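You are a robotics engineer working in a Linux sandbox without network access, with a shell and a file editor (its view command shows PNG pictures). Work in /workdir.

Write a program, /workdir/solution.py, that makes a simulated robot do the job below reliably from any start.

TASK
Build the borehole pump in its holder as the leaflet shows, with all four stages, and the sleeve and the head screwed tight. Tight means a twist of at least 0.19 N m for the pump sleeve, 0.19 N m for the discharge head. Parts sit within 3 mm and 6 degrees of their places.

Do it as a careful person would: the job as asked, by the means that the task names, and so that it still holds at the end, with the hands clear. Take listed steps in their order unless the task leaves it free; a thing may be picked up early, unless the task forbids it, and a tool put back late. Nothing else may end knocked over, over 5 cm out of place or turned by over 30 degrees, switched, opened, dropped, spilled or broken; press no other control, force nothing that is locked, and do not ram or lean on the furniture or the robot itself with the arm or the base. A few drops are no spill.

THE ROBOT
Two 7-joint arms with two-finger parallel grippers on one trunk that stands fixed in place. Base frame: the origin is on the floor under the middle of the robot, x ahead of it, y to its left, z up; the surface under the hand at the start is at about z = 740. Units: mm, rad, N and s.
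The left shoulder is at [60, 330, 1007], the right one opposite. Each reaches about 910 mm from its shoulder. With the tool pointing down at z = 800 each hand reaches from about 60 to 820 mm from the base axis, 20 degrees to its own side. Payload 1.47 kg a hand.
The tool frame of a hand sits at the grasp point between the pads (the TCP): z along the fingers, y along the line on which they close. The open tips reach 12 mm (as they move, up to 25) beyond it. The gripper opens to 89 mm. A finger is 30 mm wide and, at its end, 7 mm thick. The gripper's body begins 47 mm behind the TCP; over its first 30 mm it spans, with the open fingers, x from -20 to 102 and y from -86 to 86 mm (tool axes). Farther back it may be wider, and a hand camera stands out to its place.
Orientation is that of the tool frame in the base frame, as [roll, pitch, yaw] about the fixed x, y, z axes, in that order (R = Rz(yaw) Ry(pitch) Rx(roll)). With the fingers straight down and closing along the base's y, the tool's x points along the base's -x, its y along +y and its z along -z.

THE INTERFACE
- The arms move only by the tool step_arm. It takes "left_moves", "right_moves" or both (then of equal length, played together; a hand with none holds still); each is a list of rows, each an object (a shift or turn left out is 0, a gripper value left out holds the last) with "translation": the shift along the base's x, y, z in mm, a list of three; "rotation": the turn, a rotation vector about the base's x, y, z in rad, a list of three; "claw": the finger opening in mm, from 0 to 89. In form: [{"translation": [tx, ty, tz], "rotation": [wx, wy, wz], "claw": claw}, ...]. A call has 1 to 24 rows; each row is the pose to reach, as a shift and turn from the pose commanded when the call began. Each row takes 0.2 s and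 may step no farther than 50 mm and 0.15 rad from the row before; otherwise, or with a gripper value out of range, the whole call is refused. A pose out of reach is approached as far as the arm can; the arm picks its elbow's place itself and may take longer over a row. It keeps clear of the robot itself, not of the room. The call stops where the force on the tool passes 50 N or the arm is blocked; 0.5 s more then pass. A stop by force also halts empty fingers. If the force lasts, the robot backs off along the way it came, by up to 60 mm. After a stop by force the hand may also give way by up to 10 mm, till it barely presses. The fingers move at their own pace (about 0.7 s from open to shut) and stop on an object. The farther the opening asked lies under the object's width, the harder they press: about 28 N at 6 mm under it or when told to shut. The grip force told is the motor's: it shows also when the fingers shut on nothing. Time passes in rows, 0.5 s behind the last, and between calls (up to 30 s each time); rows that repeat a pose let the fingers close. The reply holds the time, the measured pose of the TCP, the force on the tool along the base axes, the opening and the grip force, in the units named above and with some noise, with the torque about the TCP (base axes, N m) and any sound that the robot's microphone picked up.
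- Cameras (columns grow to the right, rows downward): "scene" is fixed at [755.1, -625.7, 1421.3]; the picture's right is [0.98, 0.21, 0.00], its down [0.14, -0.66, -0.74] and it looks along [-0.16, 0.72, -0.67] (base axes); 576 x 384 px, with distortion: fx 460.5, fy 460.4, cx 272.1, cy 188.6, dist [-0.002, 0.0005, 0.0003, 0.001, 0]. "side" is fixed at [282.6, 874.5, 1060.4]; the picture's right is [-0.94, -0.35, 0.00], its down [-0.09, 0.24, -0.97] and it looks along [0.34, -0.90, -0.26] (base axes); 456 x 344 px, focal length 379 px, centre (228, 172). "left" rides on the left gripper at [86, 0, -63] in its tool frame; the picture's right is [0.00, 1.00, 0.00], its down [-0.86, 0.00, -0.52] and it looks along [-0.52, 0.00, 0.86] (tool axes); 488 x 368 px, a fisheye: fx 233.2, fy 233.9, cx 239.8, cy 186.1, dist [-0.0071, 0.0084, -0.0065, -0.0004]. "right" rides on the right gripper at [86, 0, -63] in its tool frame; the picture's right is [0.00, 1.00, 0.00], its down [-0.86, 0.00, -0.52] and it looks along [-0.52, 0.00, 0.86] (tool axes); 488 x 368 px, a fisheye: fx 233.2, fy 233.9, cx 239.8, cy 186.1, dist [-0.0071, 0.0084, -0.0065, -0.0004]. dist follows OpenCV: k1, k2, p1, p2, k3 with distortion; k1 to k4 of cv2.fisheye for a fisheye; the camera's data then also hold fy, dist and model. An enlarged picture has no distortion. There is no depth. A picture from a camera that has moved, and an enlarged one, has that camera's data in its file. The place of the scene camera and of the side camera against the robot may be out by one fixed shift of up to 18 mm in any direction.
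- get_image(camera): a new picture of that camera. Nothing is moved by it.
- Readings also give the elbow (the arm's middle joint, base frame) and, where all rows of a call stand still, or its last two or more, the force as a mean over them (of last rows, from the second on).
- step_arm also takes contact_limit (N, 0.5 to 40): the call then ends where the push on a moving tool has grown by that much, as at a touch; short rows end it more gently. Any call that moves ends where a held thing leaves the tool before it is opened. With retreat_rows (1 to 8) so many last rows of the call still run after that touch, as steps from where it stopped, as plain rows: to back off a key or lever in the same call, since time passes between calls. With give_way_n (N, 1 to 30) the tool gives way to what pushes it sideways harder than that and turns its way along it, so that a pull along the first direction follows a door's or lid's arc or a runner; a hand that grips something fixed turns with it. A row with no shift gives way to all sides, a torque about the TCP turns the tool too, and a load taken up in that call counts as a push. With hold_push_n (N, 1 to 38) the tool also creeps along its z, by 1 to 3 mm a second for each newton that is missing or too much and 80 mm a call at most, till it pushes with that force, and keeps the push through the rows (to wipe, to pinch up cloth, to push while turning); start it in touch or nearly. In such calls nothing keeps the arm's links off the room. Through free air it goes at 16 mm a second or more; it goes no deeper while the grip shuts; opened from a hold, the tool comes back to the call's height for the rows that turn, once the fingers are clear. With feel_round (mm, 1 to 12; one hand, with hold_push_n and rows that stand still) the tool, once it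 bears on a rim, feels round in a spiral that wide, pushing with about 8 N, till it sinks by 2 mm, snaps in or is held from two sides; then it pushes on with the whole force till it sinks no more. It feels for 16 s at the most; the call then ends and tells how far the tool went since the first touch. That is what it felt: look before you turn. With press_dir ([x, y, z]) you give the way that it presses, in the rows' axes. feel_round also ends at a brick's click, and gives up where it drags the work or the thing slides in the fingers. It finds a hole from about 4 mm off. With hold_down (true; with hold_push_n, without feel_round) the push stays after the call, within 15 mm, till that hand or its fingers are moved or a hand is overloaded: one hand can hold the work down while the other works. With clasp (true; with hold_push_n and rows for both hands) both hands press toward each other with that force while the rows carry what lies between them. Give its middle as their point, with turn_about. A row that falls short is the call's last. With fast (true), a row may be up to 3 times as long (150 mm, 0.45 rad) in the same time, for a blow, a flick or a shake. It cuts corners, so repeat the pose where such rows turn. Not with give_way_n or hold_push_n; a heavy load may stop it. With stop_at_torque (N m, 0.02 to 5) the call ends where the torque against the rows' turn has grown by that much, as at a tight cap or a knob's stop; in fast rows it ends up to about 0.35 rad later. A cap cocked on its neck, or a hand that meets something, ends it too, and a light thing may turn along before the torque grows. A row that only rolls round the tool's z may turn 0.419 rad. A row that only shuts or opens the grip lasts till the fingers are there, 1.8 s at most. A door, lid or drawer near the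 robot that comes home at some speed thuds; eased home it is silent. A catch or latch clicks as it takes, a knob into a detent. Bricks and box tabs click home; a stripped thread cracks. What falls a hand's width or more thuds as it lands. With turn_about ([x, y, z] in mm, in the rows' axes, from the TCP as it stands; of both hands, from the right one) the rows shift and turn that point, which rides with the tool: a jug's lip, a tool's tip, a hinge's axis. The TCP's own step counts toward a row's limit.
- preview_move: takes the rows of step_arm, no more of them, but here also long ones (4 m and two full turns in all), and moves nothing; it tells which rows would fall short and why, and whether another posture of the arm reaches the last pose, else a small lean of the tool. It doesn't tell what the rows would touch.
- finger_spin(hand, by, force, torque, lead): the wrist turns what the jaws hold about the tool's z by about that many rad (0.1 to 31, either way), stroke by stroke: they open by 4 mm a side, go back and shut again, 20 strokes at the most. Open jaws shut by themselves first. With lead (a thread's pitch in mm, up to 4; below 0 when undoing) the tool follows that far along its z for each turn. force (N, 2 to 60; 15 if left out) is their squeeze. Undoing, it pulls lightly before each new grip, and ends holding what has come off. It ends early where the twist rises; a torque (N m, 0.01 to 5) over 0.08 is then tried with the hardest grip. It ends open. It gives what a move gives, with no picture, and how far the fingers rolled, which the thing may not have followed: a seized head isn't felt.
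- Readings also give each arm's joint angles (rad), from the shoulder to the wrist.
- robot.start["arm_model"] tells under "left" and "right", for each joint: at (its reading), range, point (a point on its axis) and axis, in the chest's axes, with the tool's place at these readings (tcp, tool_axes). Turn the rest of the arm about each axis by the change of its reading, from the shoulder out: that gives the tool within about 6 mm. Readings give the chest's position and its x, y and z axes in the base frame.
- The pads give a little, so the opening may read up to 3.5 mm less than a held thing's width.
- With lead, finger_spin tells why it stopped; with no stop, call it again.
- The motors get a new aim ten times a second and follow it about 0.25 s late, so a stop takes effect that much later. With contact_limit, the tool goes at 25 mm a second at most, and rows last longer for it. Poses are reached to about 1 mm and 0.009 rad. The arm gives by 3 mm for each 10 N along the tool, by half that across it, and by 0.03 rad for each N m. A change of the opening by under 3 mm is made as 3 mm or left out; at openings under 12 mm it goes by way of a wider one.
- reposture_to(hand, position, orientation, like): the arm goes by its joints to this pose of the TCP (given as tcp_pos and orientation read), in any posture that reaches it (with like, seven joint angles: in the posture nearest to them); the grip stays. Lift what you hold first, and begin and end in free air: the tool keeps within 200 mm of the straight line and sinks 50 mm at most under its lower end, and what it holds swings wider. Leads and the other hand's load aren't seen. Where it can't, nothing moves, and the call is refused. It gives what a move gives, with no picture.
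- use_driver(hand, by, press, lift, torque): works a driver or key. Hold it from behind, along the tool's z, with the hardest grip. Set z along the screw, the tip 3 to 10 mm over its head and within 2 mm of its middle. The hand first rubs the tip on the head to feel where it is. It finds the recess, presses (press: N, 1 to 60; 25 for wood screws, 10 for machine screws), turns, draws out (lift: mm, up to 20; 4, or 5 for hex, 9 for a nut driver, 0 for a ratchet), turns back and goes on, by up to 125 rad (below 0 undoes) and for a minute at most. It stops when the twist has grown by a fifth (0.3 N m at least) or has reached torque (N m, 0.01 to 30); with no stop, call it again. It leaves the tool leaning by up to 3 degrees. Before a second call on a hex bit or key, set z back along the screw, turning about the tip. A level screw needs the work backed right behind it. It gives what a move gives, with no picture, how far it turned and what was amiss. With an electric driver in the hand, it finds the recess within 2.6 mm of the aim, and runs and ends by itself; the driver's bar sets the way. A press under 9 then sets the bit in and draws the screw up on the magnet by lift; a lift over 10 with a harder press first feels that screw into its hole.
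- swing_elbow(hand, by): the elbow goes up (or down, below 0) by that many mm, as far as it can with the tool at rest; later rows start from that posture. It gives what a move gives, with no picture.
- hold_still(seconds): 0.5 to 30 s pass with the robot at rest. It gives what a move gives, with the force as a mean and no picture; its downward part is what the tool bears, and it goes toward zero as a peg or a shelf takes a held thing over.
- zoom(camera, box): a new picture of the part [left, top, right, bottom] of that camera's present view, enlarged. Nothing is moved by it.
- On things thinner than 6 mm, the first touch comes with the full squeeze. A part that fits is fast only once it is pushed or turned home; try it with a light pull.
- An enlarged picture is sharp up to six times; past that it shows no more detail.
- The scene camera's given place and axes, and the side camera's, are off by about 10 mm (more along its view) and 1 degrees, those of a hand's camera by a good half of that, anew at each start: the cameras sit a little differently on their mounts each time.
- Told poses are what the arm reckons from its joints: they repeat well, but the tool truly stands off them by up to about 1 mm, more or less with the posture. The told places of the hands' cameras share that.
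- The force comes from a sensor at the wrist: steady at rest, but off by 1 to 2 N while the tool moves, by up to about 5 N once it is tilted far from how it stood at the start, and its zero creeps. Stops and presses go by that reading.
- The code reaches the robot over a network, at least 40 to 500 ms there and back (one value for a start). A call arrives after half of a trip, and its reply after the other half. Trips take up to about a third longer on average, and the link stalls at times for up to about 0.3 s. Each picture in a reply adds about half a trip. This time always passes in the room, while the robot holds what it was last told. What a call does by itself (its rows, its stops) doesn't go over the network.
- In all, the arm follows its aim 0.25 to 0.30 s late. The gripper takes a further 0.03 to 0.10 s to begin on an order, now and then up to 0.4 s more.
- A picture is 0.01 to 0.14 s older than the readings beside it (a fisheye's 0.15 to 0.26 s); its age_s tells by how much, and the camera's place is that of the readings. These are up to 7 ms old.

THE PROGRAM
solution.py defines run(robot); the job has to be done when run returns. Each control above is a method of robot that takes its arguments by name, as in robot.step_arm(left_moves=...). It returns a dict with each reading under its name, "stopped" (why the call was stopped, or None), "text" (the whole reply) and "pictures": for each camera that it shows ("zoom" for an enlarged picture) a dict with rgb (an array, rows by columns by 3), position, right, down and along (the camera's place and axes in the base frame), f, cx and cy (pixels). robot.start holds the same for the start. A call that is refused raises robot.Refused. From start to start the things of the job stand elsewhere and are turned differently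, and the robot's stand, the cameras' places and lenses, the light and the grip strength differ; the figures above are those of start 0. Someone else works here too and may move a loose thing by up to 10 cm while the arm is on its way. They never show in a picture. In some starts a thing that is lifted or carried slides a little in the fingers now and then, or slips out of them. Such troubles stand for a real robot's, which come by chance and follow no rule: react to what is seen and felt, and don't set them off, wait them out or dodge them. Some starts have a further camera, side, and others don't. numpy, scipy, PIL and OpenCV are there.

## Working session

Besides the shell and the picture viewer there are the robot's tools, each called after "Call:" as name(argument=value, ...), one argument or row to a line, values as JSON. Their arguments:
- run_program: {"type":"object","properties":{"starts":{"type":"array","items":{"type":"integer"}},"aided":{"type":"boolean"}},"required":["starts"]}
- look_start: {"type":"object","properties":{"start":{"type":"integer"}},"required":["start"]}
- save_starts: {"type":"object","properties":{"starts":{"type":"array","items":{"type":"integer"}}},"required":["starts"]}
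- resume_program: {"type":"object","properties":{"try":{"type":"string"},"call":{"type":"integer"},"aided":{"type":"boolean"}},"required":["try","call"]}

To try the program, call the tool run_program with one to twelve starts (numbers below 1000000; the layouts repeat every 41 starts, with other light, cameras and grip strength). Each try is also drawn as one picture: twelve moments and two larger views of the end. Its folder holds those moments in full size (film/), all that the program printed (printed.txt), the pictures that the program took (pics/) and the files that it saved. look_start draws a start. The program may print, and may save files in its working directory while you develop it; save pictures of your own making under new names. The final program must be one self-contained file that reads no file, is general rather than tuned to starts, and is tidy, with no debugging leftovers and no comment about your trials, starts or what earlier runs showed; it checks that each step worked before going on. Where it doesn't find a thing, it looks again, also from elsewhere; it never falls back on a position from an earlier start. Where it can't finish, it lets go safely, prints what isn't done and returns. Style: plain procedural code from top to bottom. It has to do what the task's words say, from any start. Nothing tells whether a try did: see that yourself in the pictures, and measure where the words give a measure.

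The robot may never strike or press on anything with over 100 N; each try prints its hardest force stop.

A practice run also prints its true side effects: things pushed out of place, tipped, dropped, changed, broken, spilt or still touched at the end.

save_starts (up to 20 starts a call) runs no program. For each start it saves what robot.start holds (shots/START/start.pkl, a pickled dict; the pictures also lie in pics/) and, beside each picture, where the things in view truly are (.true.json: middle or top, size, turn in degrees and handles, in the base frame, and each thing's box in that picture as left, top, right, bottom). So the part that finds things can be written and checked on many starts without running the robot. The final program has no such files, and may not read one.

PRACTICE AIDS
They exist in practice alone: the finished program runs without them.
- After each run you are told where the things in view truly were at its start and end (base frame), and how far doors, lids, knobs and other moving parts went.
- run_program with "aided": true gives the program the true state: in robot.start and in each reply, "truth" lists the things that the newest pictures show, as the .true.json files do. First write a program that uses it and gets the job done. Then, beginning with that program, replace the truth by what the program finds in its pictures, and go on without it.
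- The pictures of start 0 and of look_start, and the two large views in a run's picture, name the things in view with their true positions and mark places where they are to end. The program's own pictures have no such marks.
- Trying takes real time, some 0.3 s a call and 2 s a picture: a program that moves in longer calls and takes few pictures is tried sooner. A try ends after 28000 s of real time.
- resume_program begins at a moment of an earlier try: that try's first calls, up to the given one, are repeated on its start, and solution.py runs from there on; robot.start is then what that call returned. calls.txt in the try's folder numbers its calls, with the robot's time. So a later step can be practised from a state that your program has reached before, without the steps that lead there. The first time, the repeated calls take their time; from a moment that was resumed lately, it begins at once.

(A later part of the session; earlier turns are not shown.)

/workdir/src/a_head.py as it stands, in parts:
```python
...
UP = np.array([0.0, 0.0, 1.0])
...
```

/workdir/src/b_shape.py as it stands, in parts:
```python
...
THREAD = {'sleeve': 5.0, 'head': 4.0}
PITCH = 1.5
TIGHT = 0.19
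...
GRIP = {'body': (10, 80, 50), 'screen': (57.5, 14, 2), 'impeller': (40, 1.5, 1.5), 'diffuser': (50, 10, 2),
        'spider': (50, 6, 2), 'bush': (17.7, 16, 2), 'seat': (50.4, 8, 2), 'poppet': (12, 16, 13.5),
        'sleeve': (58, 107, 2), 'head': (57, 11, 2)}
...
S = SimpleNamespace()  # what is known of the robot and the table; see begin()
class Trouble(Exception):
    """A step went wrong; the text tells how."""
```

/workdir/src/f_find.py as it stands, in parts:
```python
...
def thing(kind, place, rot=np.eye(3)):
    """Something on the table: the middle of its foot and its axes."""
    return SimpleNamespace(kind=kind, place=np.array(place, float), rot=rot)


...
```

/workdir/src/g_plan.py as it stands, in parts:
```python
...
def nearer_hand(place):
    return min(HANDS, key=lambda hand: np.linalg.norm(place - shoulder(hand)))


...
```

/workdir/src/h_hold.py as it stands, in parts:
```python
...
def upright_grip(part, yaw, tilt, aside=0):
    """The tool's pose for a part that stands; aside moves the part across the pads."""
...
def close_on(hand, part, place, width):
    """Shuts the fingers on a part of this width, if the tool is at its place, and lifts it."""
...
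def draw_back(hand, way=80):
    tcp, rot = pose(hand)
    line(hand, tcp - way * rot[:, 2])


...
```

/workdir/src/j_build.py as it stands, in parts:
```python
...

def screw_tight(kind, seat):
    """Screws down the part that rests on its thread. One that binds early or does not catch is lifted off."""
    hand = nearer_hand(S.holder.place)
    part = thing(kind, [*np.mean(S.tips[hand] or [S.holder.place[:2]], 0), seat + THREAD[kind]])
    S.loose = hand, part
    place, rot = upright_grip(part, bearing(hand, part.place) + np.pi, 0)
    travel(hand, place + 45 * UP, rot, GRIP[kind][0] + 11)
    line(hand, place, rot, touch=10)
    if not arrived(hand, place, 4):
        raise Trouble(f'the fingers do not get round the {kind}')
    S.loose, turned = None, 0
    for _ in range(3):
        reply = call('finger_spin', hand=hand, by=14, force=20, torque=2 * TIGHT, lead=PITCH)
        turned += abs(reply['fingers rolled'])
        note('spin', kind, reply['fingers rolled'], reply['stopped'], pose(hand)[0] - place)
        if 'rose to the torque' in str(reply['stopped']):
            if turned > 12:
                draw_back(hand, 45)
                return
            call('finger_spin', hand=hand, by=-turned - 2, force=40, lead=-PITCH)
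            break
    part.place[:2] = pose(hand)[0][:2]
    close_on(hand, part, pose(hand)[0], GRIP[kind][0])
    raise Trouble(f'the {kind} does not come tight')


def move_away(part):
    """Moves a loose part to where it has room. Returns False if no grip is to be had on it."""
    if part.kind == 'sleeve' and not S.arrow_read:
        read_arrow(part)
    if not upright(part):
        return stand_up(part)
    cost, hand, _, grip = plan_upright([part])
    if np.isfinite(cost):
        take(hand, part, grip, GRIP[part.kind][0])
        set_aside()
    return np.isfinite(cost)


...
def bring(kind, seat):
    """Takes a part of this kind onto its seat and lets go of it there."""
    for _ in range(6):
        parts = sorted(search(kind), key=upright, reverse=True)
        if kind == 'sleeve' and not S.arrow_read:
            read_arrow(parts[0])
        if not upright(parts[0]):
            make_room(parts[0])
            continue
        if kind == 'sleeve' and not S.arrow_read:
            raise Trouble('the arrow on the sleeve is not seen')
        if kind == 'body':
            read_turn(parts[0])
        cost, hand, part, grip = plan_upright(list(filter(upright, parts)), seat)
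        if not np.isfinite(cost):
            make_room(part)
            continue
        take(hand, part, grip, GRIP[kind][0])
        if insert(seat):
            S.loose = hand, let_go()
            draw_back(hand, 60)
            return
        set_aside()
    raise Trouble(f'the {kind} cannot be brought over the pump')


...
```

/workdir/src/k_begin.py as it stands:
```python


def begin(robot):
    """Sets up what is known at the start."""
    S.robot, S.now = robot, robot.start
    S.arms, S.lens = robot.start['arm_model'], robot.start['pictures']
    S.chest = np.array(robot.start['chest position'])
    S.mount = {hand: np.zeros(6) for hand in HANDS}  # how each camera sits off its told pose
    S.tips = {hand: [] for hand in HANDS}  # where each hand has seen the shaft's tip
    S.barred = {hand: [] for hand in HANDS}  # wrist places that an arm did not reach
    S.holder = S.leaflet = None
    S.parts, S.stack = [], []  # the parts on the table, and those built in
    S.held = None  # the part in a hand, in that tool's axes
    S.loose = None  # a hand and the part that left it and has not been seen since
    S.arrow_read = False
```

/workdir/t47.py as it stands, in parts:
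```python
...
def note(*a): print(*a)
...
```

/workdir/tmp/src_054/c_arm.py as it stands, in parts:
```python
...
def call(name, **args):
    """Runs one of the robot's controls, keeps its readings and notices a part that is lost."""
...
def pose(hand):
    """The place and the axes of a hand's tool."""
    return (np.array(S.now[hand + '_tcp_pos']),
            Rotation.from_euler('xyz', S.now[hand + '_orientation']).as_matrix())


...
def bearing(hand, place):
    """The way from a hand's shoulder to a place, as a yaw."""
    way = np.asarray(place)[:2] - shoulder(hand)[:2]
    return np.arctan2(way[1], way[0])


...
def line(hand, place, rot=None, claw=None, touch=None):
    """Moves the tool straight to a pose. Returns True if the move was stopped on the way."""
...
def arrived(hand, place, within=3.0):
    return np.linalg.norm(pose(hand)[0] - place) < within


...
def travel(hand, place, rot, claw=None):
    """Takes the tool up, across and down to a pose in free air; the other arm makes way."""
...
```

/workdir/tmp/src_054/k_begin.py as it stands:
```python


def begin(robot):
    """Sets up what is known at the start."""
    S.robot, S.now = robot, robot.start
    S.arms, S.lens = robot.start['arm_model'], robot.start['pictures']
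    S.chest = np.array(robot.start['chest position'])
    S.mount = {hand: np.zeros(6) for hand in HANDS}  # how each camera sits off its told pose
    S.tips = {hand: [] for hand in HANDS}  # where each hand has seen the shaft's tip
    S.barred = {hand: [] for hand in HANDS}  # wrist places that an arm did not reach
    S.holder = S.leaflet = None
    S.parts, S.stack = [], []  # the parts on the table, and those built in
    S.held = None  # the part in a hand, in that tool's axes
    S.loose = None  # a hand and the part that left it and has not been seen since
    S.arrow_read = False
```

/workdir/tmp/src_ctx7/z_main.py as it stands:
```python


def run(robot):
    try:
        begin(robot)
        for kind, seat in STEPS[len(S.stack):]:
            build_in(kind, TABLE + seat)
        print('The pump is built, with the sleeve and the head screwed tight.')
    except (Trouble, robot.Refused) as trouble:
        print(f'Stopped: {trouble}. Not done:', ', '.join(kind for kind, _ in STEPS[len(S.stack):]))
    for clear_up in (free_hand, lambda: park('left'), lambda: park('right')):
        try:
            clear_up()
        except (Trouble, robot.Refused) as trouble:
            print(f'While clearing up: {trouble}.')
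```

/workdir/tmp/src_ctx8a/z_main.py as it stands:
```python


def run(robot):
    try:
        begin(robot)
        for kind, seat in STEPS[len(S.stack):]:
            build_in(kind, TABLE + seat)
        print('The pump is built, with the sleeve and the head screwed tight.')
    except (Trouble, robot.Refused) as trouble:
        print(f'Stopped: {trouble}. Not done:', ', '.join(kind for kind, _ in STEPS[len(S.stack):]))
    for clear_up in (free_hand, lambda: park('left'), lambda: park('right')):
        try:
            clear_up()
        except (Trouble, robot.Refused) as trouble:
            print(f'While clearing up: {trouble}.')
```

```bash
cd /workdir; for d in runs/06[2-5]_*; do echo "== $d"; grep -E "(lower|seated|spin) (head|sleeve)|caught" $d/notes.txt | cut -c1-130 | head -14; done 2>/dev/null | head -170
```

```text
== runs/062_start100001
1118 lower sleeve False 0.5 [0.05 0.22 0.5 ] [0.4, -0.4, -3.1]
1124 seated sleeve 2.0 0.82 0.82 0.41
1181 spin sleeve 14.0 None [-0.88  0.48 -2.91]
1217 spin sleeve 5.03 the twist at the wrist rose to the torque asked for [-1.38  2.08 -3.41]
1221 seated sleeve 2.0 0.75 0.75 0.45
1252 lower head False 2.09 [-0.34 -0.14  2.09] [-0.6, 0.5, 0.1]
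1257 TROUBLE the head is caught on the pump
1260 seated head 2.0 0.75 0.75 0.44
1323 spin head 14.0 None [-0.88  0.78 -2.4 ]
1358 spin head 5.11 the twist at the wrist rose to the torque asked for [-1.18  0.98 -3.8 ]
1362 seated head -1.0 0.74 0.74 0.43
== runs/062_start100002
978 lower sleeve False 0.0 [-0.59 -0.03  0.  ] [-0.9, -2.8, -2.7]
983 seated sleeve 3.0 0.74 0.72 0.52
1038 spin sleeve 14.0 None [-0.61 -0.4  -2.31]
1073 spin sleeve 4.82 the twist at the wrist rose to the torque asked for [-1.21  0.3  -3.01]
1077 seated sleeve 2.0 0.76 0.76 0.46
1308 lower head False 2.5 [-0.45  0.22  2.5 ] [-1.2, -0.3, 1.5]
1320 lower head True 2.09 [-0.25 -0.42  2.09] [-1.0, -0.9, -1.1]
1324 TROUBLE the head is caught on the pump
1326 seated head 2.0 0.73 0.73 0.48
1382 spin head 14.0 None [-0.91 -0.8  -3.  ]
1417 spin head 4.89 the twist at the wrist rose to the torque asked for [-0.91 -0.6  -4.  ]
1421 seated head 3.0 0.75 0.74 0.45
== runs/062_start100003
1027 lower sleeve True 4.69 [-0.06 -0.02  4.69] [-0.1, -0.1, -2.0]
1034 TROUBLE the sleeve is caught on the pump
1036 seated sleeve 2.0 0.68 0.68 0.46
1093 spin sleeve 14.0 None [-0.94  0.45 -2.61]
1129 spin sleeve 5.27 the twist at the wrist rose to the torque asked for [-0.64  0.65 -3.11]
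1132 seated sleeve 2.0 0.76 0.76 0.43
1298 lower head True 1.0 [-0.95  0.7   1.  ] [-0.6, -0.3, -3.2]
1303 seated head 0.0 0.76 0.76 0.38
1359 spin head 14.0 None [-0.24 -0.05 -3.  ]
1393 spin head 4.87 the twist at the wrist rose to the torque asked for [-1.24  0.15 -3.9 ]
1397 seated head 0.0 0.72 0.72 0.39
== runs/062_start100004
847 lower sleeve False 0.8 [0.21 0.44 0.8 ] [0.6, -0.2, -3.7]
852 seated sleeve 2.0 0.73 0.73 0.42
909 spin sleeve 14.0 None [-0.88  0.63 -2.91]
944 spin sleeve 5.29 the twist at the wrist rose to the torque asked for [-1.78  1.13 -3.61]
948 seated sleeve 2.0 0.8 0.8 0.49
1176 lower head True 0.5 [-1.77  0.15  0.5 ] [0.0, -0.2, -2.9]
1181 seated head 1.0 0.71 0.71 0.5
1237 spin head 14.0 None [-0.18  0.53 -2.9 ]
1272 spin head 4.94 the twist at the wrist rose to the torque asked for [-0.48 -0.07 -4.3 ]
1276 seated head 2.0 0.74 0.74 0.46
== runs/062_start100005
== runs/062_start100006
1396 lower sleeve False 0.2 [-0.28 -0.09  0.2 ] [-1.2, -1.4, -2.6]
1401 seated sleeve 1.0 0.8 0.8 0.42
1458 spin sleeve 14.0 None [ 0.37 -0.32 -3.51]
1493 spin sleeve 5.1 the twist at the wrist rose to the torque asked for [ 0.37 -1.22 -4.91]
1497 seated sleeve 3.0 0.82 0.79 0.48
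1526 lower head False 2.4 [-0.15 -0.31  2.4 ] [-0.9, -2.4, 0.2]
1532 TROUBLE the head is caught on the pump
1535 seated head 0.0 0.74 0.74 0.48
1592 spin head 14.0 None [-0.63 -0.02 -2.3 ]
1627 spin head 4.96 the twist at the wrist rose to the torque asked for [ 0.07 -0.72 -3.5 ]
1631 seated head 0.0 0.73 0.73 0.38
== runs/062_start100007
812 lower sleeve False 0.1 [-0.25  0.31  0.1 ] [0.0, 1.4, -4.8]
817 seated sleeve 1.0 0.75 0.75 0.42
872 spin sleeve 14.0 None [ 0.76  0.29 -3.31]
906 spin sleeve 4.7 the twist at the wrist rose to the torque asked for [ 0.76  0.99 -4.01]
910 seated sleeve 1.0 0.74 0.74 0.45
1053 lower head False 0.4 [-0.45  0.16  0.4 ] [-0.5, 1.2, -3.6]
1058 seated head 2.0 0.74 0.74 0.56
1115 spin head 14.0 None [ 0.86  0.09 -3.3 ]
1158 spin head 4.99 the twist at the wrist rose to the torque asked for [ 0.86  1.19 -4.4 ]
1161 seated head -2.0 0.8 0.8 0.46
== runs/062_start100008
1274 lower sleeve False -0.1 [ 0.22 -0.16 -0.1 ] [0.4, -0.6, -5.0]
1281 seated sleeve 0.0 0.83 0.83 0.45
1338 spin sleeve 14.0 None [-0.27  0.61 -1.41]
1364 spin sleeve 4.21 the twist at the wrist rose to the torque asked for [ 0.03  0.51 -2.81]
1370 seated sleeve 1.0 0.79 0.79 0.51
1404 lower head False 0.31 [-1.01 -0.25  0.31] [-1.3, -0.4, -4.0]
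1410 seated head 0.0 0.76 0.76 0.45
1472 spin head 14.0 None [-1.37  1.21 -2.3 ]
1506 spin head 5.13 the twist at the wrist rose to the torque asked for [-1.17  1.31 -3.  ]
1511 seated head 1.0 0.72 0.72 0.31
== runs/063_start100001
== runs/063_start100002
== runs/063_start100003
== runs/063_start100023
== runs/064_start100003
== runs/064_start100006
== runs/064_start250
== runs/065_start100009
1077 lower sleeve False 1.1 [-0.07  0.09  1.1 ] [1.1, 0.3, -3.4]
1083 seated sleeve 0.0 0.85 0.85 0.38
1143 spin sleeve 14.0 None [-0.06  0.06 -1.61]
1171 spin sleeve 3.98 the twist at the wrist rose to the torque asked for [ 0.24  1.06 -2.81]
1176 seated sleeve -1.0 0.8 0.8 0.52
1825 lower head True 5.8 [0.25 0.86 5.8 ] [-0.2, 0.9, -2.0]
1832 TROUBLE the head is caught on the pump
1835 seated head 0.0 0.78 0.78 0.36
1893 spin head 14.0 None [ 0.34  1.46 -2.8 ]
1930 spin head 5.41 the twist at the wrist rose to the torque asked for [ 0.04  0.86 -4.  ]
1935 seated head 1.0 0.76 0.76 0.41
== runs/065_start100010
867 lower sleeve False -0.1 [-0.27  0.65 -0.1 ] [-0.1, 1.5, -4.8]
872 seated sleeve 0.0 0.85 0.85 0.44
929 spin sleeve 14.0 None [ 0.32 -0.51 -3.21]
963 spin sleeve 4.68 the twist at the wrist rose to the torque asked for [ 0.82 -0.51 -4.11]
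967 seated sleeve 4.0 0.83 0.83 0.52
== runs/065_start100011
950 lower sleeve False 0.09 [ 0.08 -0.23  0.09] [0.9, -1.1, -3.4]
955 seated sleeve 0.0 0.83 0.83 0.43
1012 spin sleeve 14.0 None [ 0.12 -0.08 -2.11]
1047 spin sleeve 4.87 the twist at the wrist rose to the torque asked for [ 0.52 -0.08 -3.01]
1051 seated sleeve 0.0 0.83 0.83 0.49
1230 lower head True 3.3 [-0.17 -0.4   3.3 ] [-1.0, 0.1, -1.0]
1239 lower head False 2.8 [0.11 0.52 2.8 ] [-1.6, 0.2, 1.5]
1251 lower head False 2.4 [-0.1   0.02  2.4 ] [-1.9, 0.5, 1.8]
1257 seated head 1.0 0.7 0.7 0.41
1313 spin head 14.0 None [-0.48 -0.58 -2.7 ]
1348 spin head 4.87 the twist at the wrist rose to the torque asked for [ 0.22 -0.08 -3.7 ]
1351 seated head -1.0 0.74 0.74 0.41
== runs/065_start100012
1070 lower sleeve False 1.6 [ 0.32 -0.44  1.6 ] [-0.7, 0.4, -2.2]
1077 seated sleeve 2.0 0.73 0.73 0.43
1134 spin sleeve 14.0 None [-0.29 -0.54 -4.21]
1169 spin sleeve 4.71 the twist at the wrist rose to the torque asked for [ 0.51 -1.14 -5.71]
1173 seated sleeve 2.0 0.72 0.72 0.51
1262 lower head False 2.8 [0.46 0.34 2.8 ] [-1.3, -0.7, 0.5]
1268 TROUBLE the head is caught on the pump
1271 seated head 3.0 0.5 0.5 0.43
1329 spin head 14.0 None [ 0.51 -1.34 -0.6 ]
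1388 spin head 14.0 None [ 0.61 -0.74 -3.2 ]
1441 spin head 14.0 None [ 0.31 -1.34 -6.4 ]
1450 TROUBLE the head is caught on the pump
1453 seated head -2.0 0.77 0.77 0.31
1475 spin head 0.7 the twist at the wrist rose to the torque asked for [-0.59 -1.74 -0.1 ]
== runs/065_start100013
447 TROUBLE the impeller is caught on the pump
1055 lower sleeve False 0.0 [-0.21 -0.36  0.  ] [-1.1, 0.0, -3.1]
1059 seated sleeve 2.0 0.79 0.79 0.48
1115 spin sleeve 14.0 None [ 0.54  0.08 -2.61]
1149 spin sleeve 5.03 the twist at the wrist rose to the torque asked for [-0.16  0.28 -4.11]
1153 seated sleeve 1.0 0.8 0.8 0.5
1180 lower head False 0.9 [-0.07  0.47  0.9 ] [0.8, 1.6, -4.0]
1185 seated head 1.0 0.84 0.84 0.65
1247 spin head 14.0 None [-0.06  0.18 -3.3 ]
1273 spin head 4.0 the twist at the wrist rose to the torque asked for [ 0.34  0.98 -4.1 ]
1276 seated head 1.0 0.76 0.76 0.43
== runs/065_start100014
1989 lower sleeve False 0.99 [ 0.27 -0.49  0.99] [-0.3, 1.0, -2.6]
1994 seated sleeve 1.0 0.76 0.76 0.44
2050 spin sleeve 14.0 None [ 0.33 -0.11 -2.31]
2085 spin sleeve 4.7 the twist at the wrist rose to the torque asked for [ 0.83 -0.51 -2.71]
2088 seated sleeve 1.0 0.79 0.79 0.53
2119 lower head False 2.7 [0.07 0.3  2.7 ] [-1.1, -0.8, -1.6]
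2125 TROUBLE the head is caught on the pump
2128 seated head 1.0 0.84 0.84 0.63
2191 spin head 14.0 None [-0.17 -0.31 -2.2 ]
2226 spin head 5.06 the twist at the wrist rose to the torque asked for [-0.37 -0.51 -3.2 ]
2230 seated head 1.0 0.73 0.73 0.46
== runs/065_start100015
894 lower sleeve False -0.4 [ 0.05  0.53 -0.4 ] [-0.7, 0.8, -5.5]
899 seated sleeve -3.0 0.68 0.67 0.35
956 spin sleeve 14.0 None [-0.57  1.63 -2.11]
983 spin sleeve 3.98 the twist at the wrist rose to the torque asked for [-0.47  1.23 -2.31]
987 seated sleeve -3.0 0.76 0.75 0.45
1084 lower head False 0.59 [-0.25 -0.18  0.59] [-0.4, 1.8, -3.0]
1089 seated head 0.0 0.7 0.7 0.33
1151 spin head 14.0 None [ 0.73  1.63 -2.2 ]
1178 spin head 3.98 the twist at the wrist rose to the torque asked for [ 1.03  1.93 -2.7 ]
```

```bash
cd /workdir; grep -n -B12 -A14 "caught" runs/065_start100013/notes.txt | cut -c1-150; for s in 14 16; do grep -n -B8 -A10 "askew" runs/065_start1000$s/notes.txt | cut -c1-150; done
```

```text
97-408 lower diffuser False 0.7 [-0.01  0.07  0.7 ] [0.7, 0.3, 0.3]
98-412 YAWS diffuser [('bod', 821, 0.0), ('imp', 803, -2.0), ('imp', 823, 0.0), ('imp', 843, 1.0)]
99-412 seated diffuser -3.0 0.82 0.8 0.49
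100-412 plan (0.65, 'left')
101-422 locate impeller 0.89 0.89 [-2.27 -0.74  0.  ]
102-429 grip impeller 39.7 [-0.43 -0.74  0.09] 14.78
103-436 held impeller [-0.4   0.9  -0.11  0.  ] [ 1.04  0.94 -1.03 -0.01] [0.78 0.78]
104-436 TRUTH impeller [ 0.92 -0.54  0.41] tilt 0 0.34 yaw 24.02
105-437 bore 0.9 [-0.2  0.   0. ] 36.67 [-0.26 -0.1 ] 35.87
106-437 BORE error -0.11 -114.0
107-437 axis tip [ 0.17 -0.95] 0.96
108-443 lower impeller True 14.2 [ 0.29  0.11 14.2 ] [-0.9, 0.0, -2.3]
109:447 TROUBLE the impeller is caught on the pump
110-450 YAWS impeller [('bod', 821, 1.0), ('imp', 864, 2.0), ('imp', 803, 0.0), ('imp', 823, 1.0), ('imp', 843, 1.0)]
111-450 seated impeller 3.0 0.85 0.84 0.7
112-450 plan (1.1, 'right')
113-459 locate diffuser 0.87 0.89 [-0.   -0.21  0.  ]
114-465 grip diffuser 49.3 [-0.09  0.01 -0.26] 25.5
115-473 held diffuser [-0.72  0.86 -0.34  0.  ] [-0.56  0.86 -0.92  0.02] [0.76 0.75]
116-473 TRUTH diffuser [-0.4   0.65  0.19] tilt 0 0.24 yaw -29.11
117-473 axis tip [ 0.88 -1.39] 0.87
118-477 lower diffuser False 0.5 [-0.24  0.37  0.5 ] [0.2, 0.6, 0.4]
119-482 YAWS diffuser [('bod', 821, 1.0), ('imp', 864, 2.0), ('imp', 803, 0.0), ('imp', 823, 1.0), ('imp', 843, 1.0)]
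120-482 seated diffuser -3.0 0.84 0.82 0.52
121-482 plan (0.0, 'left')
122-491 locate spider 0.77 0.76 [ 0.01 -0.51  0.  ]
123-496 grip spider 50.5 [-0.11  0.01  0.01] 0.09
4-116 locate body 0.71 0.72 [-1.2  -1.22  0.  ]
5-116 yaw body 138.66 2.07 0.72
6-116 locate body 0.67 0.67 [0.07 0.6  0.  ]
7-116 yaw body 139.8 1.71 0.53
8-116 plan (0.0, 'left')
9-124 locate body 0.82 0.82 [-0.11 -1.02  0.  ]
10-130 grip body 9.9 [-0.16  0.44  0.19] 0.15
11-140 held body [-0.72 -0.75  0.    0.  ] [ 0.79 -1.2  17.68  0.08] [0.11 0.27]
12:140 TROUBLE the body sits askew in the fingers
13-140 put body 0.01 [390. -60. 740.]
14-159 missing 0 ['body']
15-159 stray body 394.0 -60.0 0.34
16-159 stray body 542.0 -176.0 0.34
17-159 stray body 514.0 62.0 0.25
18-159 stray body 408.0 194.0 0.2
19-159 stray body 610.0 -60.0 0.16
20-159 stray body 618.0 -128.0 0.14
21-159 stray body 190.0 -144.0 0.13
22-159 stray body 380.0 -190.0 0.13
12-146 TRUTH body [-2.7  -0.87 40.9 ] tilt 1 6.82 yaw -1.59
13-146 axis holder [-0.69 -1.71] 0.77 None
14-153 lower body True 20.14 [ 0.61  0.76 20.14] [-1.8, -0.6, -1.6]
15-161 held body [ 0.4  -0.53  0.36  0.  ] [ 0.6   0.15  3.07 -0.07] [0.14 0.58]
16-161 TRUTH body [ 0.72 -0.58 17.13] tilt 1 3.81 yaw -0.73
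17-161 axis holder [-0.47 -1.83] 0.75 None
18-166 lower body True 17.64 [-0.27  0.71 17.64] [-0.9, 0.0, -1.5]
19-174 held body [-0.1  -0.08 -0.1   0.  ] [9.61 1.05 5.04 0.11] [0.06 0.4 ]
20:174 TROUBLE the body sits askew in the fingers
21-174 put body 0.72 [420. 120. 740.]
22-195 missing 0 ['body']
23-195 stray body 424.0 116.0 0.37
24-195 stray body 656.0 158.0 0.24
25-195 stray body 478.0 -152.0 0.17
26-195 stray body 486.0 326.0 0.15
27-195 stray body 238.0 220.0 0.14
28-195 stray body 562.0 262.0 0.13
29-195 stray body 568.0 72.0 0.12
30-195 stray body 588.0 32.0 0.1
```

```bash
cd /workdir; cat mk.sh; cat src/l_notes.py; cat src/y_spill.py; ls runs/065_start100012/state_* | sed 's/.*state_//' | sort -n | tail -12 | xargs; wc -l runs/065_start100012/calls.txt; tail -5 runs/065_start100012/calls.txt | cut -c1-200
```

```text
#!/bin/bash
cd /workdir
if [ "$1" = final ]; then cat src/[a-k]_*.py src/z_main.py | grep -Ev '^\s*note(_[a-z]+)?\(' > solution.py
else cat src/[a-l]_*.py src/${1:-z_main.py} > solution.py; fi
python3 -m py_compile solution.py; wc -l solution.py


def note(*args):
    np.set_printoptions(precision=2, suppress=True, linewidth=200, legacy='1.25')
    with open('notes.txt', 'a') as f:
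        print(int(S.now['clock']), *[round(float(a), 2) if isinstance(a, (float, np.floating)) else a for a in args], file=f)


def traced(robot, name, args):
    hand = args.get('hand') or args.get('camera') or ('left' if 'left_moves' in args else 'right')
    try:
        reply = getattr(robot, name)(**args)
    except S.robot.Refused as refusal:
        note('REFUSED', name, hand, args.get('position'), str(refusal)[:300])
        raise
    S.seen = reply
    S.count = getattr(S, 'count', 0) + 1
    if 'left_tcp_pos' in reply and name != 'zoom':
        known = ('clock', 'left_', 'right_', 'chest')
        extra = [l for l in reply['text'].splitlines() if not l.startswith(known)]
        with open('trace.txt', 'a') as f:
            print(S.count, reply['clock'], name[:4], hand[0], reply[hand + '_tcp_pos'], reply[hand + '_orientation'], reply[hand + '_grip_width'],
                  reply[hand + '_wrist_force'], reply[hand + '_joint angles'], extra, file=f)
    return reply


def note_truth(part):
    names = {'body': 'inlet body', 'bush': 'shaft bush', 'seat': 'valve seat'}
    things = [t for t in S.seen.get('truth') or [] if names.get(part.kind, part.kind) in t['name']]
    if things:
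        middle = part.place + part.rot[:, 2] * corners(part.kind)[:, 1].max() / 2
        t = min(things, key=lambda t: np.linalg.norm(t['centre'] - middle))
        tool = pose(S.held.hand)[1]
        error = (middle - t['centre']) @ turn([0, 0, yaw_of(tool)])
        note('TRUTH', part.kind, error, 'tilt', t.get('tilt'), np.degrees(np.arccos(min(1, part.rot[2, 2]))),
             'yaw', (np.degrees(np.arctan2(part.rot[1, 0], part.rot[0, 0])) - t['yaw'] + 30) % 60 - 30)


def note_bore(view, part, numbers):
    import pickle
    things = true_things('impeller')
    if things:
        t = min(things, key=lambda t: np.linalg.norm(t['centre'] - middle_of(part)))
        rot = part.rot @ turn([0, 0, numbers[2]])
        note('BORE error', (np.degrees(np.arctan2(rot[1, 0], rot[0, 0])) - t['yaw'] + 30) % 60 - 30, t['yaw'])
        keep = {k: v for k, v in view.items() if k not in ('edges', 'free')}
        pickle.dump((dict(keep, rgb=np.float16(view['rgb'])), part, t), open(f'bore_{S.count}.pkl', 'wb'))


def note_yaws(kind):
    note('YAWS', kind, [(t['kind'][:3], int(t['centre'][2]), round((t['yaw'] + 60) % 60 - 30, 1)) for t in true_things()
                        if t['kind'] in ('body', 'impeller') and np.linalg.norm((t['centre'] - S.holder.place)[:2]) < 10])


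def true_things(kind=None):
    names = {'inlet body':'body','inlet screen':'screen','stage impeller':'impeller','stage diffuser':'diffuser','bearing spider':'spider','flanged shaft bush':'bush','valve seat':'seat','valve poppet':'poppet','pump sleeve':'sleeve','discharge head':'head'}
    return [dict(t, kind=names[t['name']]) for t in S.seen.get('truth') or [] if t['name'] in names and kind in (None, names[t['name']])]


KEPT = ('mount', 'holder', 'leaflet', 'stack', 'parts', 'held', 'tips', 'loose', 'arrow_read', 'count', 'arms', 'lens')


def note_state():
    import pickle
    pickle.dump({key: getattr(S, key) for key in KEPT}, open(f'state_{S.count}.pkl', 'wb'))


class Tracer:
    def __init__(self, robot):
        self.robot, self.Refused = robot, robot.Refused

    def __getattr__(self, name):
        return lambda **args: traced(self.robot, name, args)


plain_begin, plain_bearings, plain_build = begin, get_bearings, build_in


def begin(robot):
    import pickle
    if robot.start['clock'] > 0:
        saved = pickle.load(open('/workdir/tmp/state.pkl', 'rb'))
        robot.start.update(arm_model=saved['arms'], pictures=saved['lens'])
    plain_begin(robot)
    S.robot = Tracer(robot)
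    S.lens = {hand: dict(S.lens[hand], rgb=np.zeros((368, 488, 0))) for hand in HANDS}
    if robot.start['clock'] > 0:
        vars(S).update(saved)


def get_bearings():
    if S.holder is None:
        plain_bearings()
        note([(p.kind, round(getattr(p, 'score', 0), 2)) for p in S.parts])


def build_in(kind, seat):
    if not any(part.kind == kind and part.place[2] == seat for part in S.stack):
        plain_build(kind, seat)


true_axis, SPILL = sight_axis, {}


def sight_axis(hand, view):
    kind = S.held.kind
    if not SPILL:
        rng = np.random.default_rng(int(S.mount['left'][0] * 1e4) % 9999)
        SPILL.update({k: 1 for k in rng.choice(['impeller', 'diffuser', 'body', 'sleeve', 'bush', 'poppet', 'screen', 'head'], 3, replace=False)})
    if SPILL.get(kind, 0):
        SPILL[kind] -= 1
        note('INJECT drop', kind)
        line(hand, pose(hand)[0] + 15 * heading(S.now['clock'] * 7.3))
        width, held, S.held = S.held.width, S.held, None
        fingers(hand, width + 6)
        S.held = held
        fingers(hand, width - 8)
    return true_axis(hand, view)


def run(robot):
    begin(robot)
    try:
        get_bearings()
        for kind, seat in STEPS:
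            build_in(kind, TABLE + seat)
        print('The pump is built, with the sleeve and the head screwed tight.')
    except (Trouble, robot.Refused) as trouble:
        print(f'Stopped: {trouble}. Not done:', ', '.join(kind for kind, _ in STEPS[len(S.stack):]))
    for clear_up in (free_hand, lambda: park('left'), lambda: park('right')):
        try:
            clear_up()
        except (Trouble, robot.Refused) as trouble:
            print(f'While clearing up: {trouble}.')
503.pkl 516.pkl 573.pkl 581.pkl 595.pkl 615.pkl 629.pkl 642.pkl 655.pkl 668.pkl 681.pkl 694.pkl
708 runs/065_start100012/calls.txt
704 1966.2 s step_arm
705 1967.5 s step_arm
706 1969.1 s step_arm
707 1970.7 s step_arm
708 1974.3 s reposture_to
```

```bash
cd /workdir; cat runs/*/notes.txt 2>/dev/null | grep -E " spin " | awk '{print $3, ($5=="None"?"none":"rose"), int($4)}' | sort | uniq -c
```

```text
     77 head none 14
      7 head rose 0
      1 head rose 2
      2 head rose 3
     48 head rose 4
     19 head rose 5
      1 head rose 6
      1 head rose 7
      1 head rose 9
     73 sleeve none 14
      4 sleeve rose 0
      4 sleeve rose 3
     54 sleeve rose 4
     15 sleeve rose 5
```

```bash
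cd /workdir; grep -E " spin (head|sleeve) 0\." runs/*/notes.txt | cut -c1-150; python3 - <<'E'
import re
p='src/j_build.py'
s=open(p).read()
old=s[s.index("def screw_tight"):s.index("def move_away")]
new='''def screw_tight(kind, seat):
    """Screws down the part that rests on its thread. One that binds early or does not catch is lifted off."""
    hand = nearer_hand(S.holder.place)
    part = thing(kind, [*np.mean(S.tips[hand] or [S.holder.place[:2]], 0), seat + THREAD[kind]])
    S.loose = hand, part
    place, rot = upright_grip(part, bearing(hand, part.place) + np.pi, 0)
    travel(hand, place + 45 * UP, rot, GRIP[kind][0] + 11)
    line(hand, place, rot, touch=10)
    if not arrived(hand, place, 4):
        raise Trouble(f'the fingers do not get round the {kind}')
    S.loose = None
    for _ in range(4):
        reply = call('finger_spin', hand=hand, by=14, force=20, torque=2 * TIGHT, lead=PITCH)
        S.screwed += abs(reply['fingers rolled'])
        note('spin', kind, reply['fingers rolled'], reply['stopped'], pose(hand)[0] - place)
        if 'rose to the torque' in str(reply['stopped']):
            if S.screwed > 12:
                draw_back(hand, 45)
                return
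            call('finger_spin', hand=hand, by=-S.screwed - 2, force=40, lead=-PITCH)
            S.screwed = 0
            break
    part.place[:2] = pose(hand)[0][:2]
    close_on(hand, part, pose(hand)[0], GRIP[kind][0])
    raise Trouble(f'the {kind} does not come tight')


'''
s=s.replace(old,new)
s=s.replace('''    """Takes a part of this kind onto its seat and lets go of it there."""
    for _ in range(6):''','''    """Takes a part of this kind onto its seat and lets go of it there."""
    S.screwed = 0
    for _ in range(6):''')
open(p,'w').write(s)
p='src/k_begin.py'
s=open(p).read()
s=s.replace("    S.arrow_read = False\n","    S.screwed = 0  # how far the part now on its thread has been turned\n    S.arrow_read = False\n")
open(p,'w').write(s)
E
./mk.sh; grep -n "" runs/065_start100012/trace.txt | awk -F: '$1>470' | cut -c1-170 | head -60
```

```text
runs/031_start110/notes.txt:721 spin head 0.04 the twist at the wrist rose to the torque asked for [0.45 1.46 8.3 ] ['chest axes: [[1.0, 0.0, 0.0], [0
runs/031_start86/notes.txt:869 spin head 0.04 the twist at the wrist rose to the torque asked for [-3.83 -0.35  8.7 ] ['chest axes: [[1.0, 0.0, 0.0], 
runs/065_start100012/notes.txt:1475 spin head 0.7 the twist at the wrist rose to the torque asked for [-0.59 -1.74 -0.1 ]
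1713 solution.py
471:562 1075.7 step r [569.6, -19.3, 1018.0] [3.133, 0.001, 0.529] 68.8 [-0.3, 0.3, -0.9] [0.543, 0.433, 0.01, 1.321, -0.014, 1.391, 0.026] ["right joints allow a turn ab
472:563 1077.1 hold r [569.6, -19.4, 1017.8] [3.133, 0.003, 0.529] 68.8 [-0.2, 0.2, -0.9] [0.543, 0.433, 0.01, 1.321, -0.014, 1.391, 0.026] []
473:565 1079.2 repo r [569.4, -18.9, 998.0] [-3.142, 0.0, 0.546] 68.8 [-0.2, 0.7, -0.6] [0.536, 0.429, 0.017, 1.384, -0.007, 1.328, 0.005] []
474:566 1080.7 step r [569.6, -19.9, 960.4] [-3.142, 0.0, 0.546] 68.8 [-0.3, 0.5, -0.6] [0.532, 0.438, 0.017, 1.477, -0.009, 1.227, 0.005] ["right joints allow a turn abo
475:567 1083.9 step r [569.3, -18.8, 914.3] [-3.142, 0.002, 0.546] 68.8 [-0.4, 0.1, -0.8] [0.532, 0.471, 0.021, 1.56, -0.01, 1.112, 0.009] ["right joints allow a turn abo
476:568 1134.9 fing r [569.2, -19.8, 911.0] [-3.131, 0.002, -0.894] 72.0 [-0.1, 0.5, -0.8] [0.599, 0.464, -0.065, 1.585, 0.035, 1.084, 1.417] ['fingers rolled: 13.998', '
477:569 1169.2 fing r [570.0, -20.4, 909.5] [-3.133, -0.014, 0.215] 72.4 [-0.1, 0.4, -1.1] [0.435, 0.466, 0.134, 1.593, -0.065, 1.072, 0.372] ['fingers rolled: 4.712', 's
478:570 1170.8 step r [569.6, -21.3, 954.7] [-3.133, -0.014, 0.213] 72.4 [0.4, 0.4, -0.9] [0.433, 0.428, 0.14, 1.517, -0.059, 1.185, 0.367] ["right joints allow a turn ab
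479:571 1172.3 step r [568.5, -20.9, 1012.7] [-3.133, -0.014, 0.215] 69.1 [0.3, 0.6, -0.6] [0.436, 0.408, 0.143, 1.381, -0.056, 1.34, 0.365] ["right joints allow a turn a
480:572 1173.7 hold r [568.6, -21.2, 1012.3] [-3.133, -0.014, 0.213] 69.1 [0.0, 0.7, -0.8] [0.436, 0.41, 0.141, 1.381, -0.056, 1.34, 0.365] []
481:574 1177.6 repo r [680.4, -192.4, 997.3] [3.138, 0.002, -1.571] 69.1 [-0.2, 0.3, -0.8] [0.216, 0.607, 0.002, 1.108, 0.002, 1.428, 1.789] []
482:575 1179.7 step r [734.0, -179.0, 852.4] [-3.138, -0.002, -1.567] 69.1 [0.1, 0.6, -0.7] [0.225, 0.923, -0.009, 0.991, 0.005, 1.223, 1.785] ["right joints allow a turn
483:576 1181.2 hold r [733.8, -179.0, 852.6] [-3.138, -0.002, -1.567] 69.1 [-0.1, 0.5, -0.9] [0.225, 0.923, -0.009, 0.991, 0.005, 1.223, 1.785] []
484:578 1183.4 step r [733.8, -179.8, 817.6] [-3.138, 0.002, -1.576] 69.1 [-0.5, 0.5, -0.5] [0.225, 0.955, -0.01, 1.037, 0.012, 1.147, 1.791] ["right joints allow a turn 
485:579 1186.5 step r [733.3, -179.1, 771.8] [3.138, 0.0, -1.571] 69.1 [-0.2, 0.4, -0.8] [0.229, 1.021, -0.014, 1.049, 0.014, 1.073, 1.785] ["right joints allow a turn ab
486:580 1188.1 step r [733.3, -179.0, 772.0] [3.138, 0.0, -1.571] 58.0 [-1.7, 0.3, 0.1] [0.229, 1.021, -0.014, 1.049, 0.014, 1.075, 1.785] ["right joints allow a turn abo
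487:581 1189.8 step r [734.0, -178.8, 833.1] [3.14, 0.0, -1.571] 49.3 [0.1, 0.3, -0.8] [0.23, 0.946, -0.019, 1.007, 0.016, 1.19, 1.785] ["right joints allow a turn about 
488:582 1195.2 step r [679.8, -190.9, 1002.2] [3.14, -0.002, -1.571] 49.3 [-0.2, 0.6, -0.9] [0.241, 0.604, -0.033, 1.101, 0.019, 1.438, 1.782] ["right joints allow a turn
489:583 1198.3 repo r [672.1, -192.5, 1024.0] [3.14, -0.297, 0.222] 49.3 [-0.1, 0.4, -0.8] [0.185, 0.286, 0.042, 1.607, -0.017, 0.949, 0.009] []
490:584 1199.7 step r [672.7, -193.1, 1025.1] [-3.14, -0.305, 0.22] 88.9 [-0.3, 0.5, -0.9] [0.183, 0.283, 0.042, 1.614, -0.012, 0.939, 0.007] ["right joints allow a turn 
491:585 1201.1 hold r [672.7, -193.0, 1025.2] [-3.14, -0.305, 0.22] 88.9 [-0.4, 0.5, -0.8] [0.183, 0.283, 0.042, 1.614, -0.012, 0.941, 0.007] []
492:587 1205.2 repo r [684.2, -114.7, 990.5] [-3.138, 0.002, 1.72] 88.9 [0.4, 0.9, -0.4] [0.325, 0.745, 0.014, 0.902, -0.01, 1.497, -1.382] []
493:588 1206.7 step r [682.8, -116.3, 931.8] [3.138, -0.002, 1.721] 88.9 [0.1, 0.3, -1.4] [0.318, 0.71, 0.021, 1.129, -0.012, 1.299, -1.384] ["right joints allow a turn a
494:589 1208.1 hold r [683.0, -116.2, 932.3] [3.138, -0.002, 1.721] 88.9 [0.2, 0.4, -1.2] [0.318, 0.71, 0.021, 1.129, -0.012, 1.297, -1.384] []
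495:591 1210.9 step r [683.1, -116.4, 990.9] [3.136, -0.002, 1.721] 88.9 [0.1, 0.6, -0.8] [0.316, 0.724, 0.026, 0.939, -0.016, 1.473, -1.382] ["right joints allow a turn 
496:592 1215.2 repo r [716.0, -260.0, 990.2] [3.14, 0.0, -1.279] 88.9 [0.1, 0.5, -0.9] [0.115, 0.74, -0.017, 0.913, 0.01, 1.491, 1.381] []
497:593 1216.8 step r [715.4, -258.5, 931.7] [3.14, 0.0, -1.277] 88.9 [0.5, 0.3, -1.0] [0.12, 0.721, -0.019, 1.112, 0.012, 1.311, 1.381] ["right joints allow a turn about
498:594 1218.2 hold r [715.5, -258.5, 932.2] [-3.142, 0.0, -1.277] 88.9 [0.3, 0.3, -0.9] [0.12, 0.721, -0.019, 1.112, 0.012, 1.311, 1.381] []
499:596 1234.9 step r [715.3, -259.3, 990.9] [-3.142, 0.0, -1.277] 88.9 [-0.1, 0.3, -0.4] [0.12, 0.735, -0.023, 0.922, 0.014, 1.487, 1.379] ["right joints allow a turn ab
500:597 1237.7 repo r [685.9, -190.1, 990.7] [3.14, 0.0, 0.262] 88.9 [0.0, 0.1, -0.9] [0.218, 0.632, 0.002, 1.091, -0.003, 1.419, -0.04] []
501:598 1239.8 step r [741.3, -179.0, 852.7] [3.142, 0.0, 0.258] 70.9 [-0.1, 0.9, -0.7] [0.216, 0.974, 0.005, 0.901, -0.005, 1.267, -0.038] ["right joints allow a turn ab
502:599 1241.2 hold r [741.2, -179.0, 852.7] [3.142, 0.0, 0.258] 70.9 [0.1, 0.5, -0.8] [0.216, 0.974, 0.005, 0.902, -0.005, 1.267, -0.038] []
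503:601 1243.3 step r [740.7, -178.4, 817.4] [3.141, 0.0, 0.267] 70.9 [0.1, 0.1, -1.0] [0.216, 1.0, 0.007, 0.956, -0.007, 1.185, -0.045] ["right joints allow a turn about
504:602 1246.4 step r [740.6, -179.2, 772.2] [3.142, 0.001, 0.258] 70.9 [-0.2, 0.5, -1.1] [0.215, 1.056, 0.005, 0.986, -0.005, 1.101, -0.038] ["right joints allow a turn 
505:603 1248.5 step r [740.5, -179.2, 772.3] [3.142, 0.0, 0.258] 56.2 [-0.5, 0.3, -0.7] [0.215, 1.056, 0.005, 0.988, -0.005, 1.1, -0.038] ["right joints allow a turn abou
506:604 1250.0 step r [740.4, -179.5, 832.2] [3.142, 0.001, 0.258] 56.2 [0.4, 0.3, -4.2] [0.215, 0.984, 0.007, 0.942, -0.007, 1.216, -0.038] ["right joints allow a turn a
507:605 1252.4 step r [685.5, -191.6, 1011.2] [3.142, 0.001, 0.258] 56.2 [0.4, 0.4, -4.3] [0.211, 0.639, 0.012, 1.019, -0.007, 1.485, -0.037] ["right joints allow a turn 
508:606 1254.5 repo r [508.9, -54.7, 1011.3] [-3.142, -0.002, 0.518] 56.2 [0.3, 0.4, -4.6] [0.511, 0.168, 0.042, 1.71, -0.007, 1.264, 0.038] []
509:607 1256.1 step r [509.3, -55.3, 971.1] [-3.141, 0.002, 0.518] 56.2 [0.3, 0.4, -4.5] [0.508, 0.188, 0.044, 1.798, -0.009, 1.159, 0.037] ["right joints allow a turn ab
510:608 1257.5 hold r [509.2, -55.5, 971.1] [-3.141, 0.002, 0.516] 56.2 [0.4, 0.5, -4.5] [0.508, 0.188, 0.044, 1.798, -0.009, 1.159, 0.037] []
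511:610 1260.3 step r [569.9, -19.2, 970.9] [-3.141, 0.002, 0.518] 56.2 [0.2, 0.7, -4.3] [0.511, 0.438, 0.047, 1.445, -0.021, 1.26, 0.042] ["right joints allow a turn abo
512:611 1262.4 step r [570.3, -19.2, 949.1] [-3.138, -0.004, 0.519] 56.2 [-1.3, -0.7, 0.5] [0.508, 0.445, 0.049, 1.501, -0.019, 1.194, 0.04] ["right joints allow a turn a
513:612 1264.0 step r [569.3, -20.3, 946.9] [-3.141, 0.004, 0.519] 56.2 [-0.4, -0.1, -4.9] [0.508, 0.447, 0.049, 1.503, -0.023, 1.196, 0.042] ["right joints allow a turn 
514:613 1265.6 step r [571.5, -17.7, 951.2] [-3.14, -0.003, 0.518] 56.2 [0.6, 0.7, -2.6] [0.508, 0.45, 0.049, 1.487, -0.021, 1.201, 0.044] ["right joints allow a turn abo
515:614 1267.1 step r [570.7, -18.5, 949.1] [-3.14, -0.003, 0.518] 67.0 [0.2, 0.5, -1.0] [0.508, 0.449, 0.049, 1.497, -0.021, 1.194, 0.044] ["right joints allow a turn ab
516:615 1268.8 step r [570.8, -19.0, 1028.9] [-3.14, -0.003, 0.517] 67.0 [0.4, 0.3, -1.2] [0.506, 0.435, 0.054, 1.288, -0.021, 1.415, 0.042] ["right joints allow a turn a
517:616 1270.3 step r [569.7, -20.1, 1053.2] [-3.14, -0.005, 0.517] 69.5 [0.3, 0.7, -0.9] [0.506, 0.438, 0.056, 1.215, -0.023, 1.485, 0.042] ["right joints allow a turn a
518:617 1271.7 hold r [569.8, -20.1, 1052.9] [-3.14, -0.003, 0.517] 69.5 [0.3, 0.6, -1.0] [0.506, 0.438, 0.056, 1.215, -0.023, 1.485, 0.042] []
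519:619 1273.9 repo r [569.8, -19.5, 997.7] [-3.14, 0.004, 0.543] 69.5 [-0.2, 0.3, -0.9] [0.543, 0.435, 0.003, 1.375, 0.0, 1.335, 0.003] []
520:620 1275.2 step r [569.4, -19.4, 991.0] [-3.14, -0.007, 0.553] 67.0 [0.4, 0.6, -0.9] [0.543, 0.422, 0.007, 1.414, -0.002, 1.299, -0.005] ["right joints allow a turn a
521:621 1278.2 step r [569.7, -19.2, 946.8] [-3.14, 0.002, 0.553] 67.0 [0.2, 0.4, -0.6] [0.539, 0.45, 0.009, 1.499, -0.003, 1.196, -0.003] ["right joints allow a turn abo
522:622 1329.2 fing r [570.0, -20.6, 945.8] [3.135, -0.005, -0.88] 72.0 [0.1, 0.7, -0.7] [0.592, 0.452, -0.056, 1.497, 0.019, 1.197, 1.414] ['fingers rolled: 13.998', 'st
523:623 1388.9 fing r [570.1, -20.0, 943.2] [3.134, 0.005, 0.827] 70.9 [-0.2, 0.8, -0.8] [0.358, 0.463, 0.244, 1.504, -0.124, 1.192, -0.204] ['fingers rolled: 13.998', 's
524:624 1441.9 fing r [569.8, -20.6, 940.0] [3.142, 0.002, -0.618] 70.9 [0.6, 0.5, -1.1] [0.513, 0.45, 0.04, 1.52, -0.016, 1.173, 1.173] ['fingers rolled: 13.998', 'strok
525:625 1444.0 step r [570.1, -20.1, 940.3] [-3.14, 0.002, -0.618] 56.2 [0.8, 1.0, -0.8] [0.513, 0.45, 0.04, 1.517, -0.016, 1.175, 1.173] ["right joints allow a turn abou
526:626 1445.6 step r [570.1, -20.6, 940.5] [3.138, 0.003, -0.618] 56.2 [0.4, -0.5, -1.3] [0.513, 0.454, 0.04, 1.511, -0.017, 1.182, 1.173] ["right joints allow a turn ab
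527:627 1447.0 step r [569.7, -20.6, 940.5] [3.138, 0.002, -0.618] 56.2 [1.1, -0.5, -1.3] [0.515, 0.452, 0.04, 1.515, -0.017, 1.18, 1.173] ["right joints allow a turn abo
528:628 1448.5 step r [569.7, -20.1, 940.7] [3.138, 0.002, -0.616] 67.0 [0.1, 0.7, -1.1] [0.515, 0.454, 0.04, 1.511, -0.017, 1.182, 1.173] ["right joints allow a turn abo
529:629 1450.3 step r [570.7, -20.1, 1020.3] [3.138, 0.002, -0.618] 67.0 [0.2, 0.5, -1.0] [0.515, 0.436, 0.04, 1.307, -0.016, 1.4, 1.173] ["right joints allow a turn abou
530:630 1451.7 step r [569.9, -19.8, 1053.5] [3.14, 0.002, -0.618] 69.5 [0.0, 0.8, -1.0] [0.518, 0.447, 0.042, 1.199, -0.017, 1.499, 1.173] ["right joints allow a turn ab
```

```bash
cd /workdir; cp runs/065_start100012/state_615.pkl tmp/state.pkl; ./mk.sh
```

```text
1713 solution.py
```

Call:
resume_program(
  try="065_start100012",
  call=615,
  aided=true,
)

```text
start 100012: the program ran to its end; ended at 1698 s after 63 calls; force stops 0; side effects: none; picture: runs/066_start100012/film.png
truly, at the start (base frame, mm): inlet body middle [463.0, 131.0, 813.0], turned -80.0 degrees; inlet screen middle [371.0, 22.0, 752.0], turned 35.0 degrees; stage impeller middle [707.0, 360.0, 749.0], turned -110.0 degrees; stage diffuser middle [644.0, -138.0, 750.0], turned -10.0 degrees; stage impeller middle [598.0, 398.0, 749.0], turned -18.0 degrees; stage diffuser middle [786.0, -309.0, 750.0], turned 113.0 degrees; stage impeller middle [629.0, 83.0, 749.0], turned -30.0 degrees; stage diffuser middle [561.0, -244.0, 750.0], turned -115.0 degrees; stage impeller middle [666.0, 239.0, 749.0], turned 166.0 degrees; stage diffuser middle [506.0, -398.0, 750.0], turned -47.0 degrees; bearing spider middle [328.0, 170.0, 748.0], turned -108.0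 degrees; flanged shaft bush middle [648.0, -75.0, 752.0], turned 15.0 degrees; valve seat middle [350.0, -310.0, 749.0], turned -162.0 degrees; valve poppet middle [503.0, -76.0, 754.0], turned 99.0 degrees; pump sleeve middle [439.0, -127.0, 769.0], turned -52.0 degrees; discharge head middle [733.0, -181.0, 762.0], turned 30.0 degrees
truly, at the end (base frame, mm): inlet body middle [570.0, -20.0, 821.0], turned -90.0 degrees; inlet screen middle [571.0, -20.0, 770.0], turned 65.0 degrees; stage impeller middle [570.0, -21.0, 843.0], turned -89.0 degrees; stage diffuser middle [571.0, -21.0, 804.0], turned 98.0 degrees; stage impeller middle [571.0, -20.0, 823.0], turned 30.0 degrees; stage diffuser middle [571.0, -20.0, 864.0], turned -157.0 degrees; stage impeller middle [570.0, -21.0, 863.0], turned 150.0 degrees; stage diffuser middle [571.0, -20.0, 844.0], turned 4.0 degrees; stage impeller middle [571.0, -20.0, 803.0], turned -89.0 degrees; stage diffuser middle [571.0, -20.0, 824.0], turned 89.0 degrees; bearing spider middle [571.0, -21.0, 882.0], turned -154.0 degrees; flanged shaft bush middle [570.0, -21.0, 886.0], turned 54.0 degrees; valve seat middle [571.0, -20.0, 899.0], turned 171.0 degrees; valve poppet middle [571.0, -20.0, 915.0], turned 51.0 degrees; pump sleeve middle [570.0, -20.0, 850.0], turned -6.0 degrees; discharge head middle [570.0, -20.0, 932.0], turned 67.0 degrees
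Trying again: the head does not come tight.
The pump is built, with the sleeve and the head screwed tight.
```

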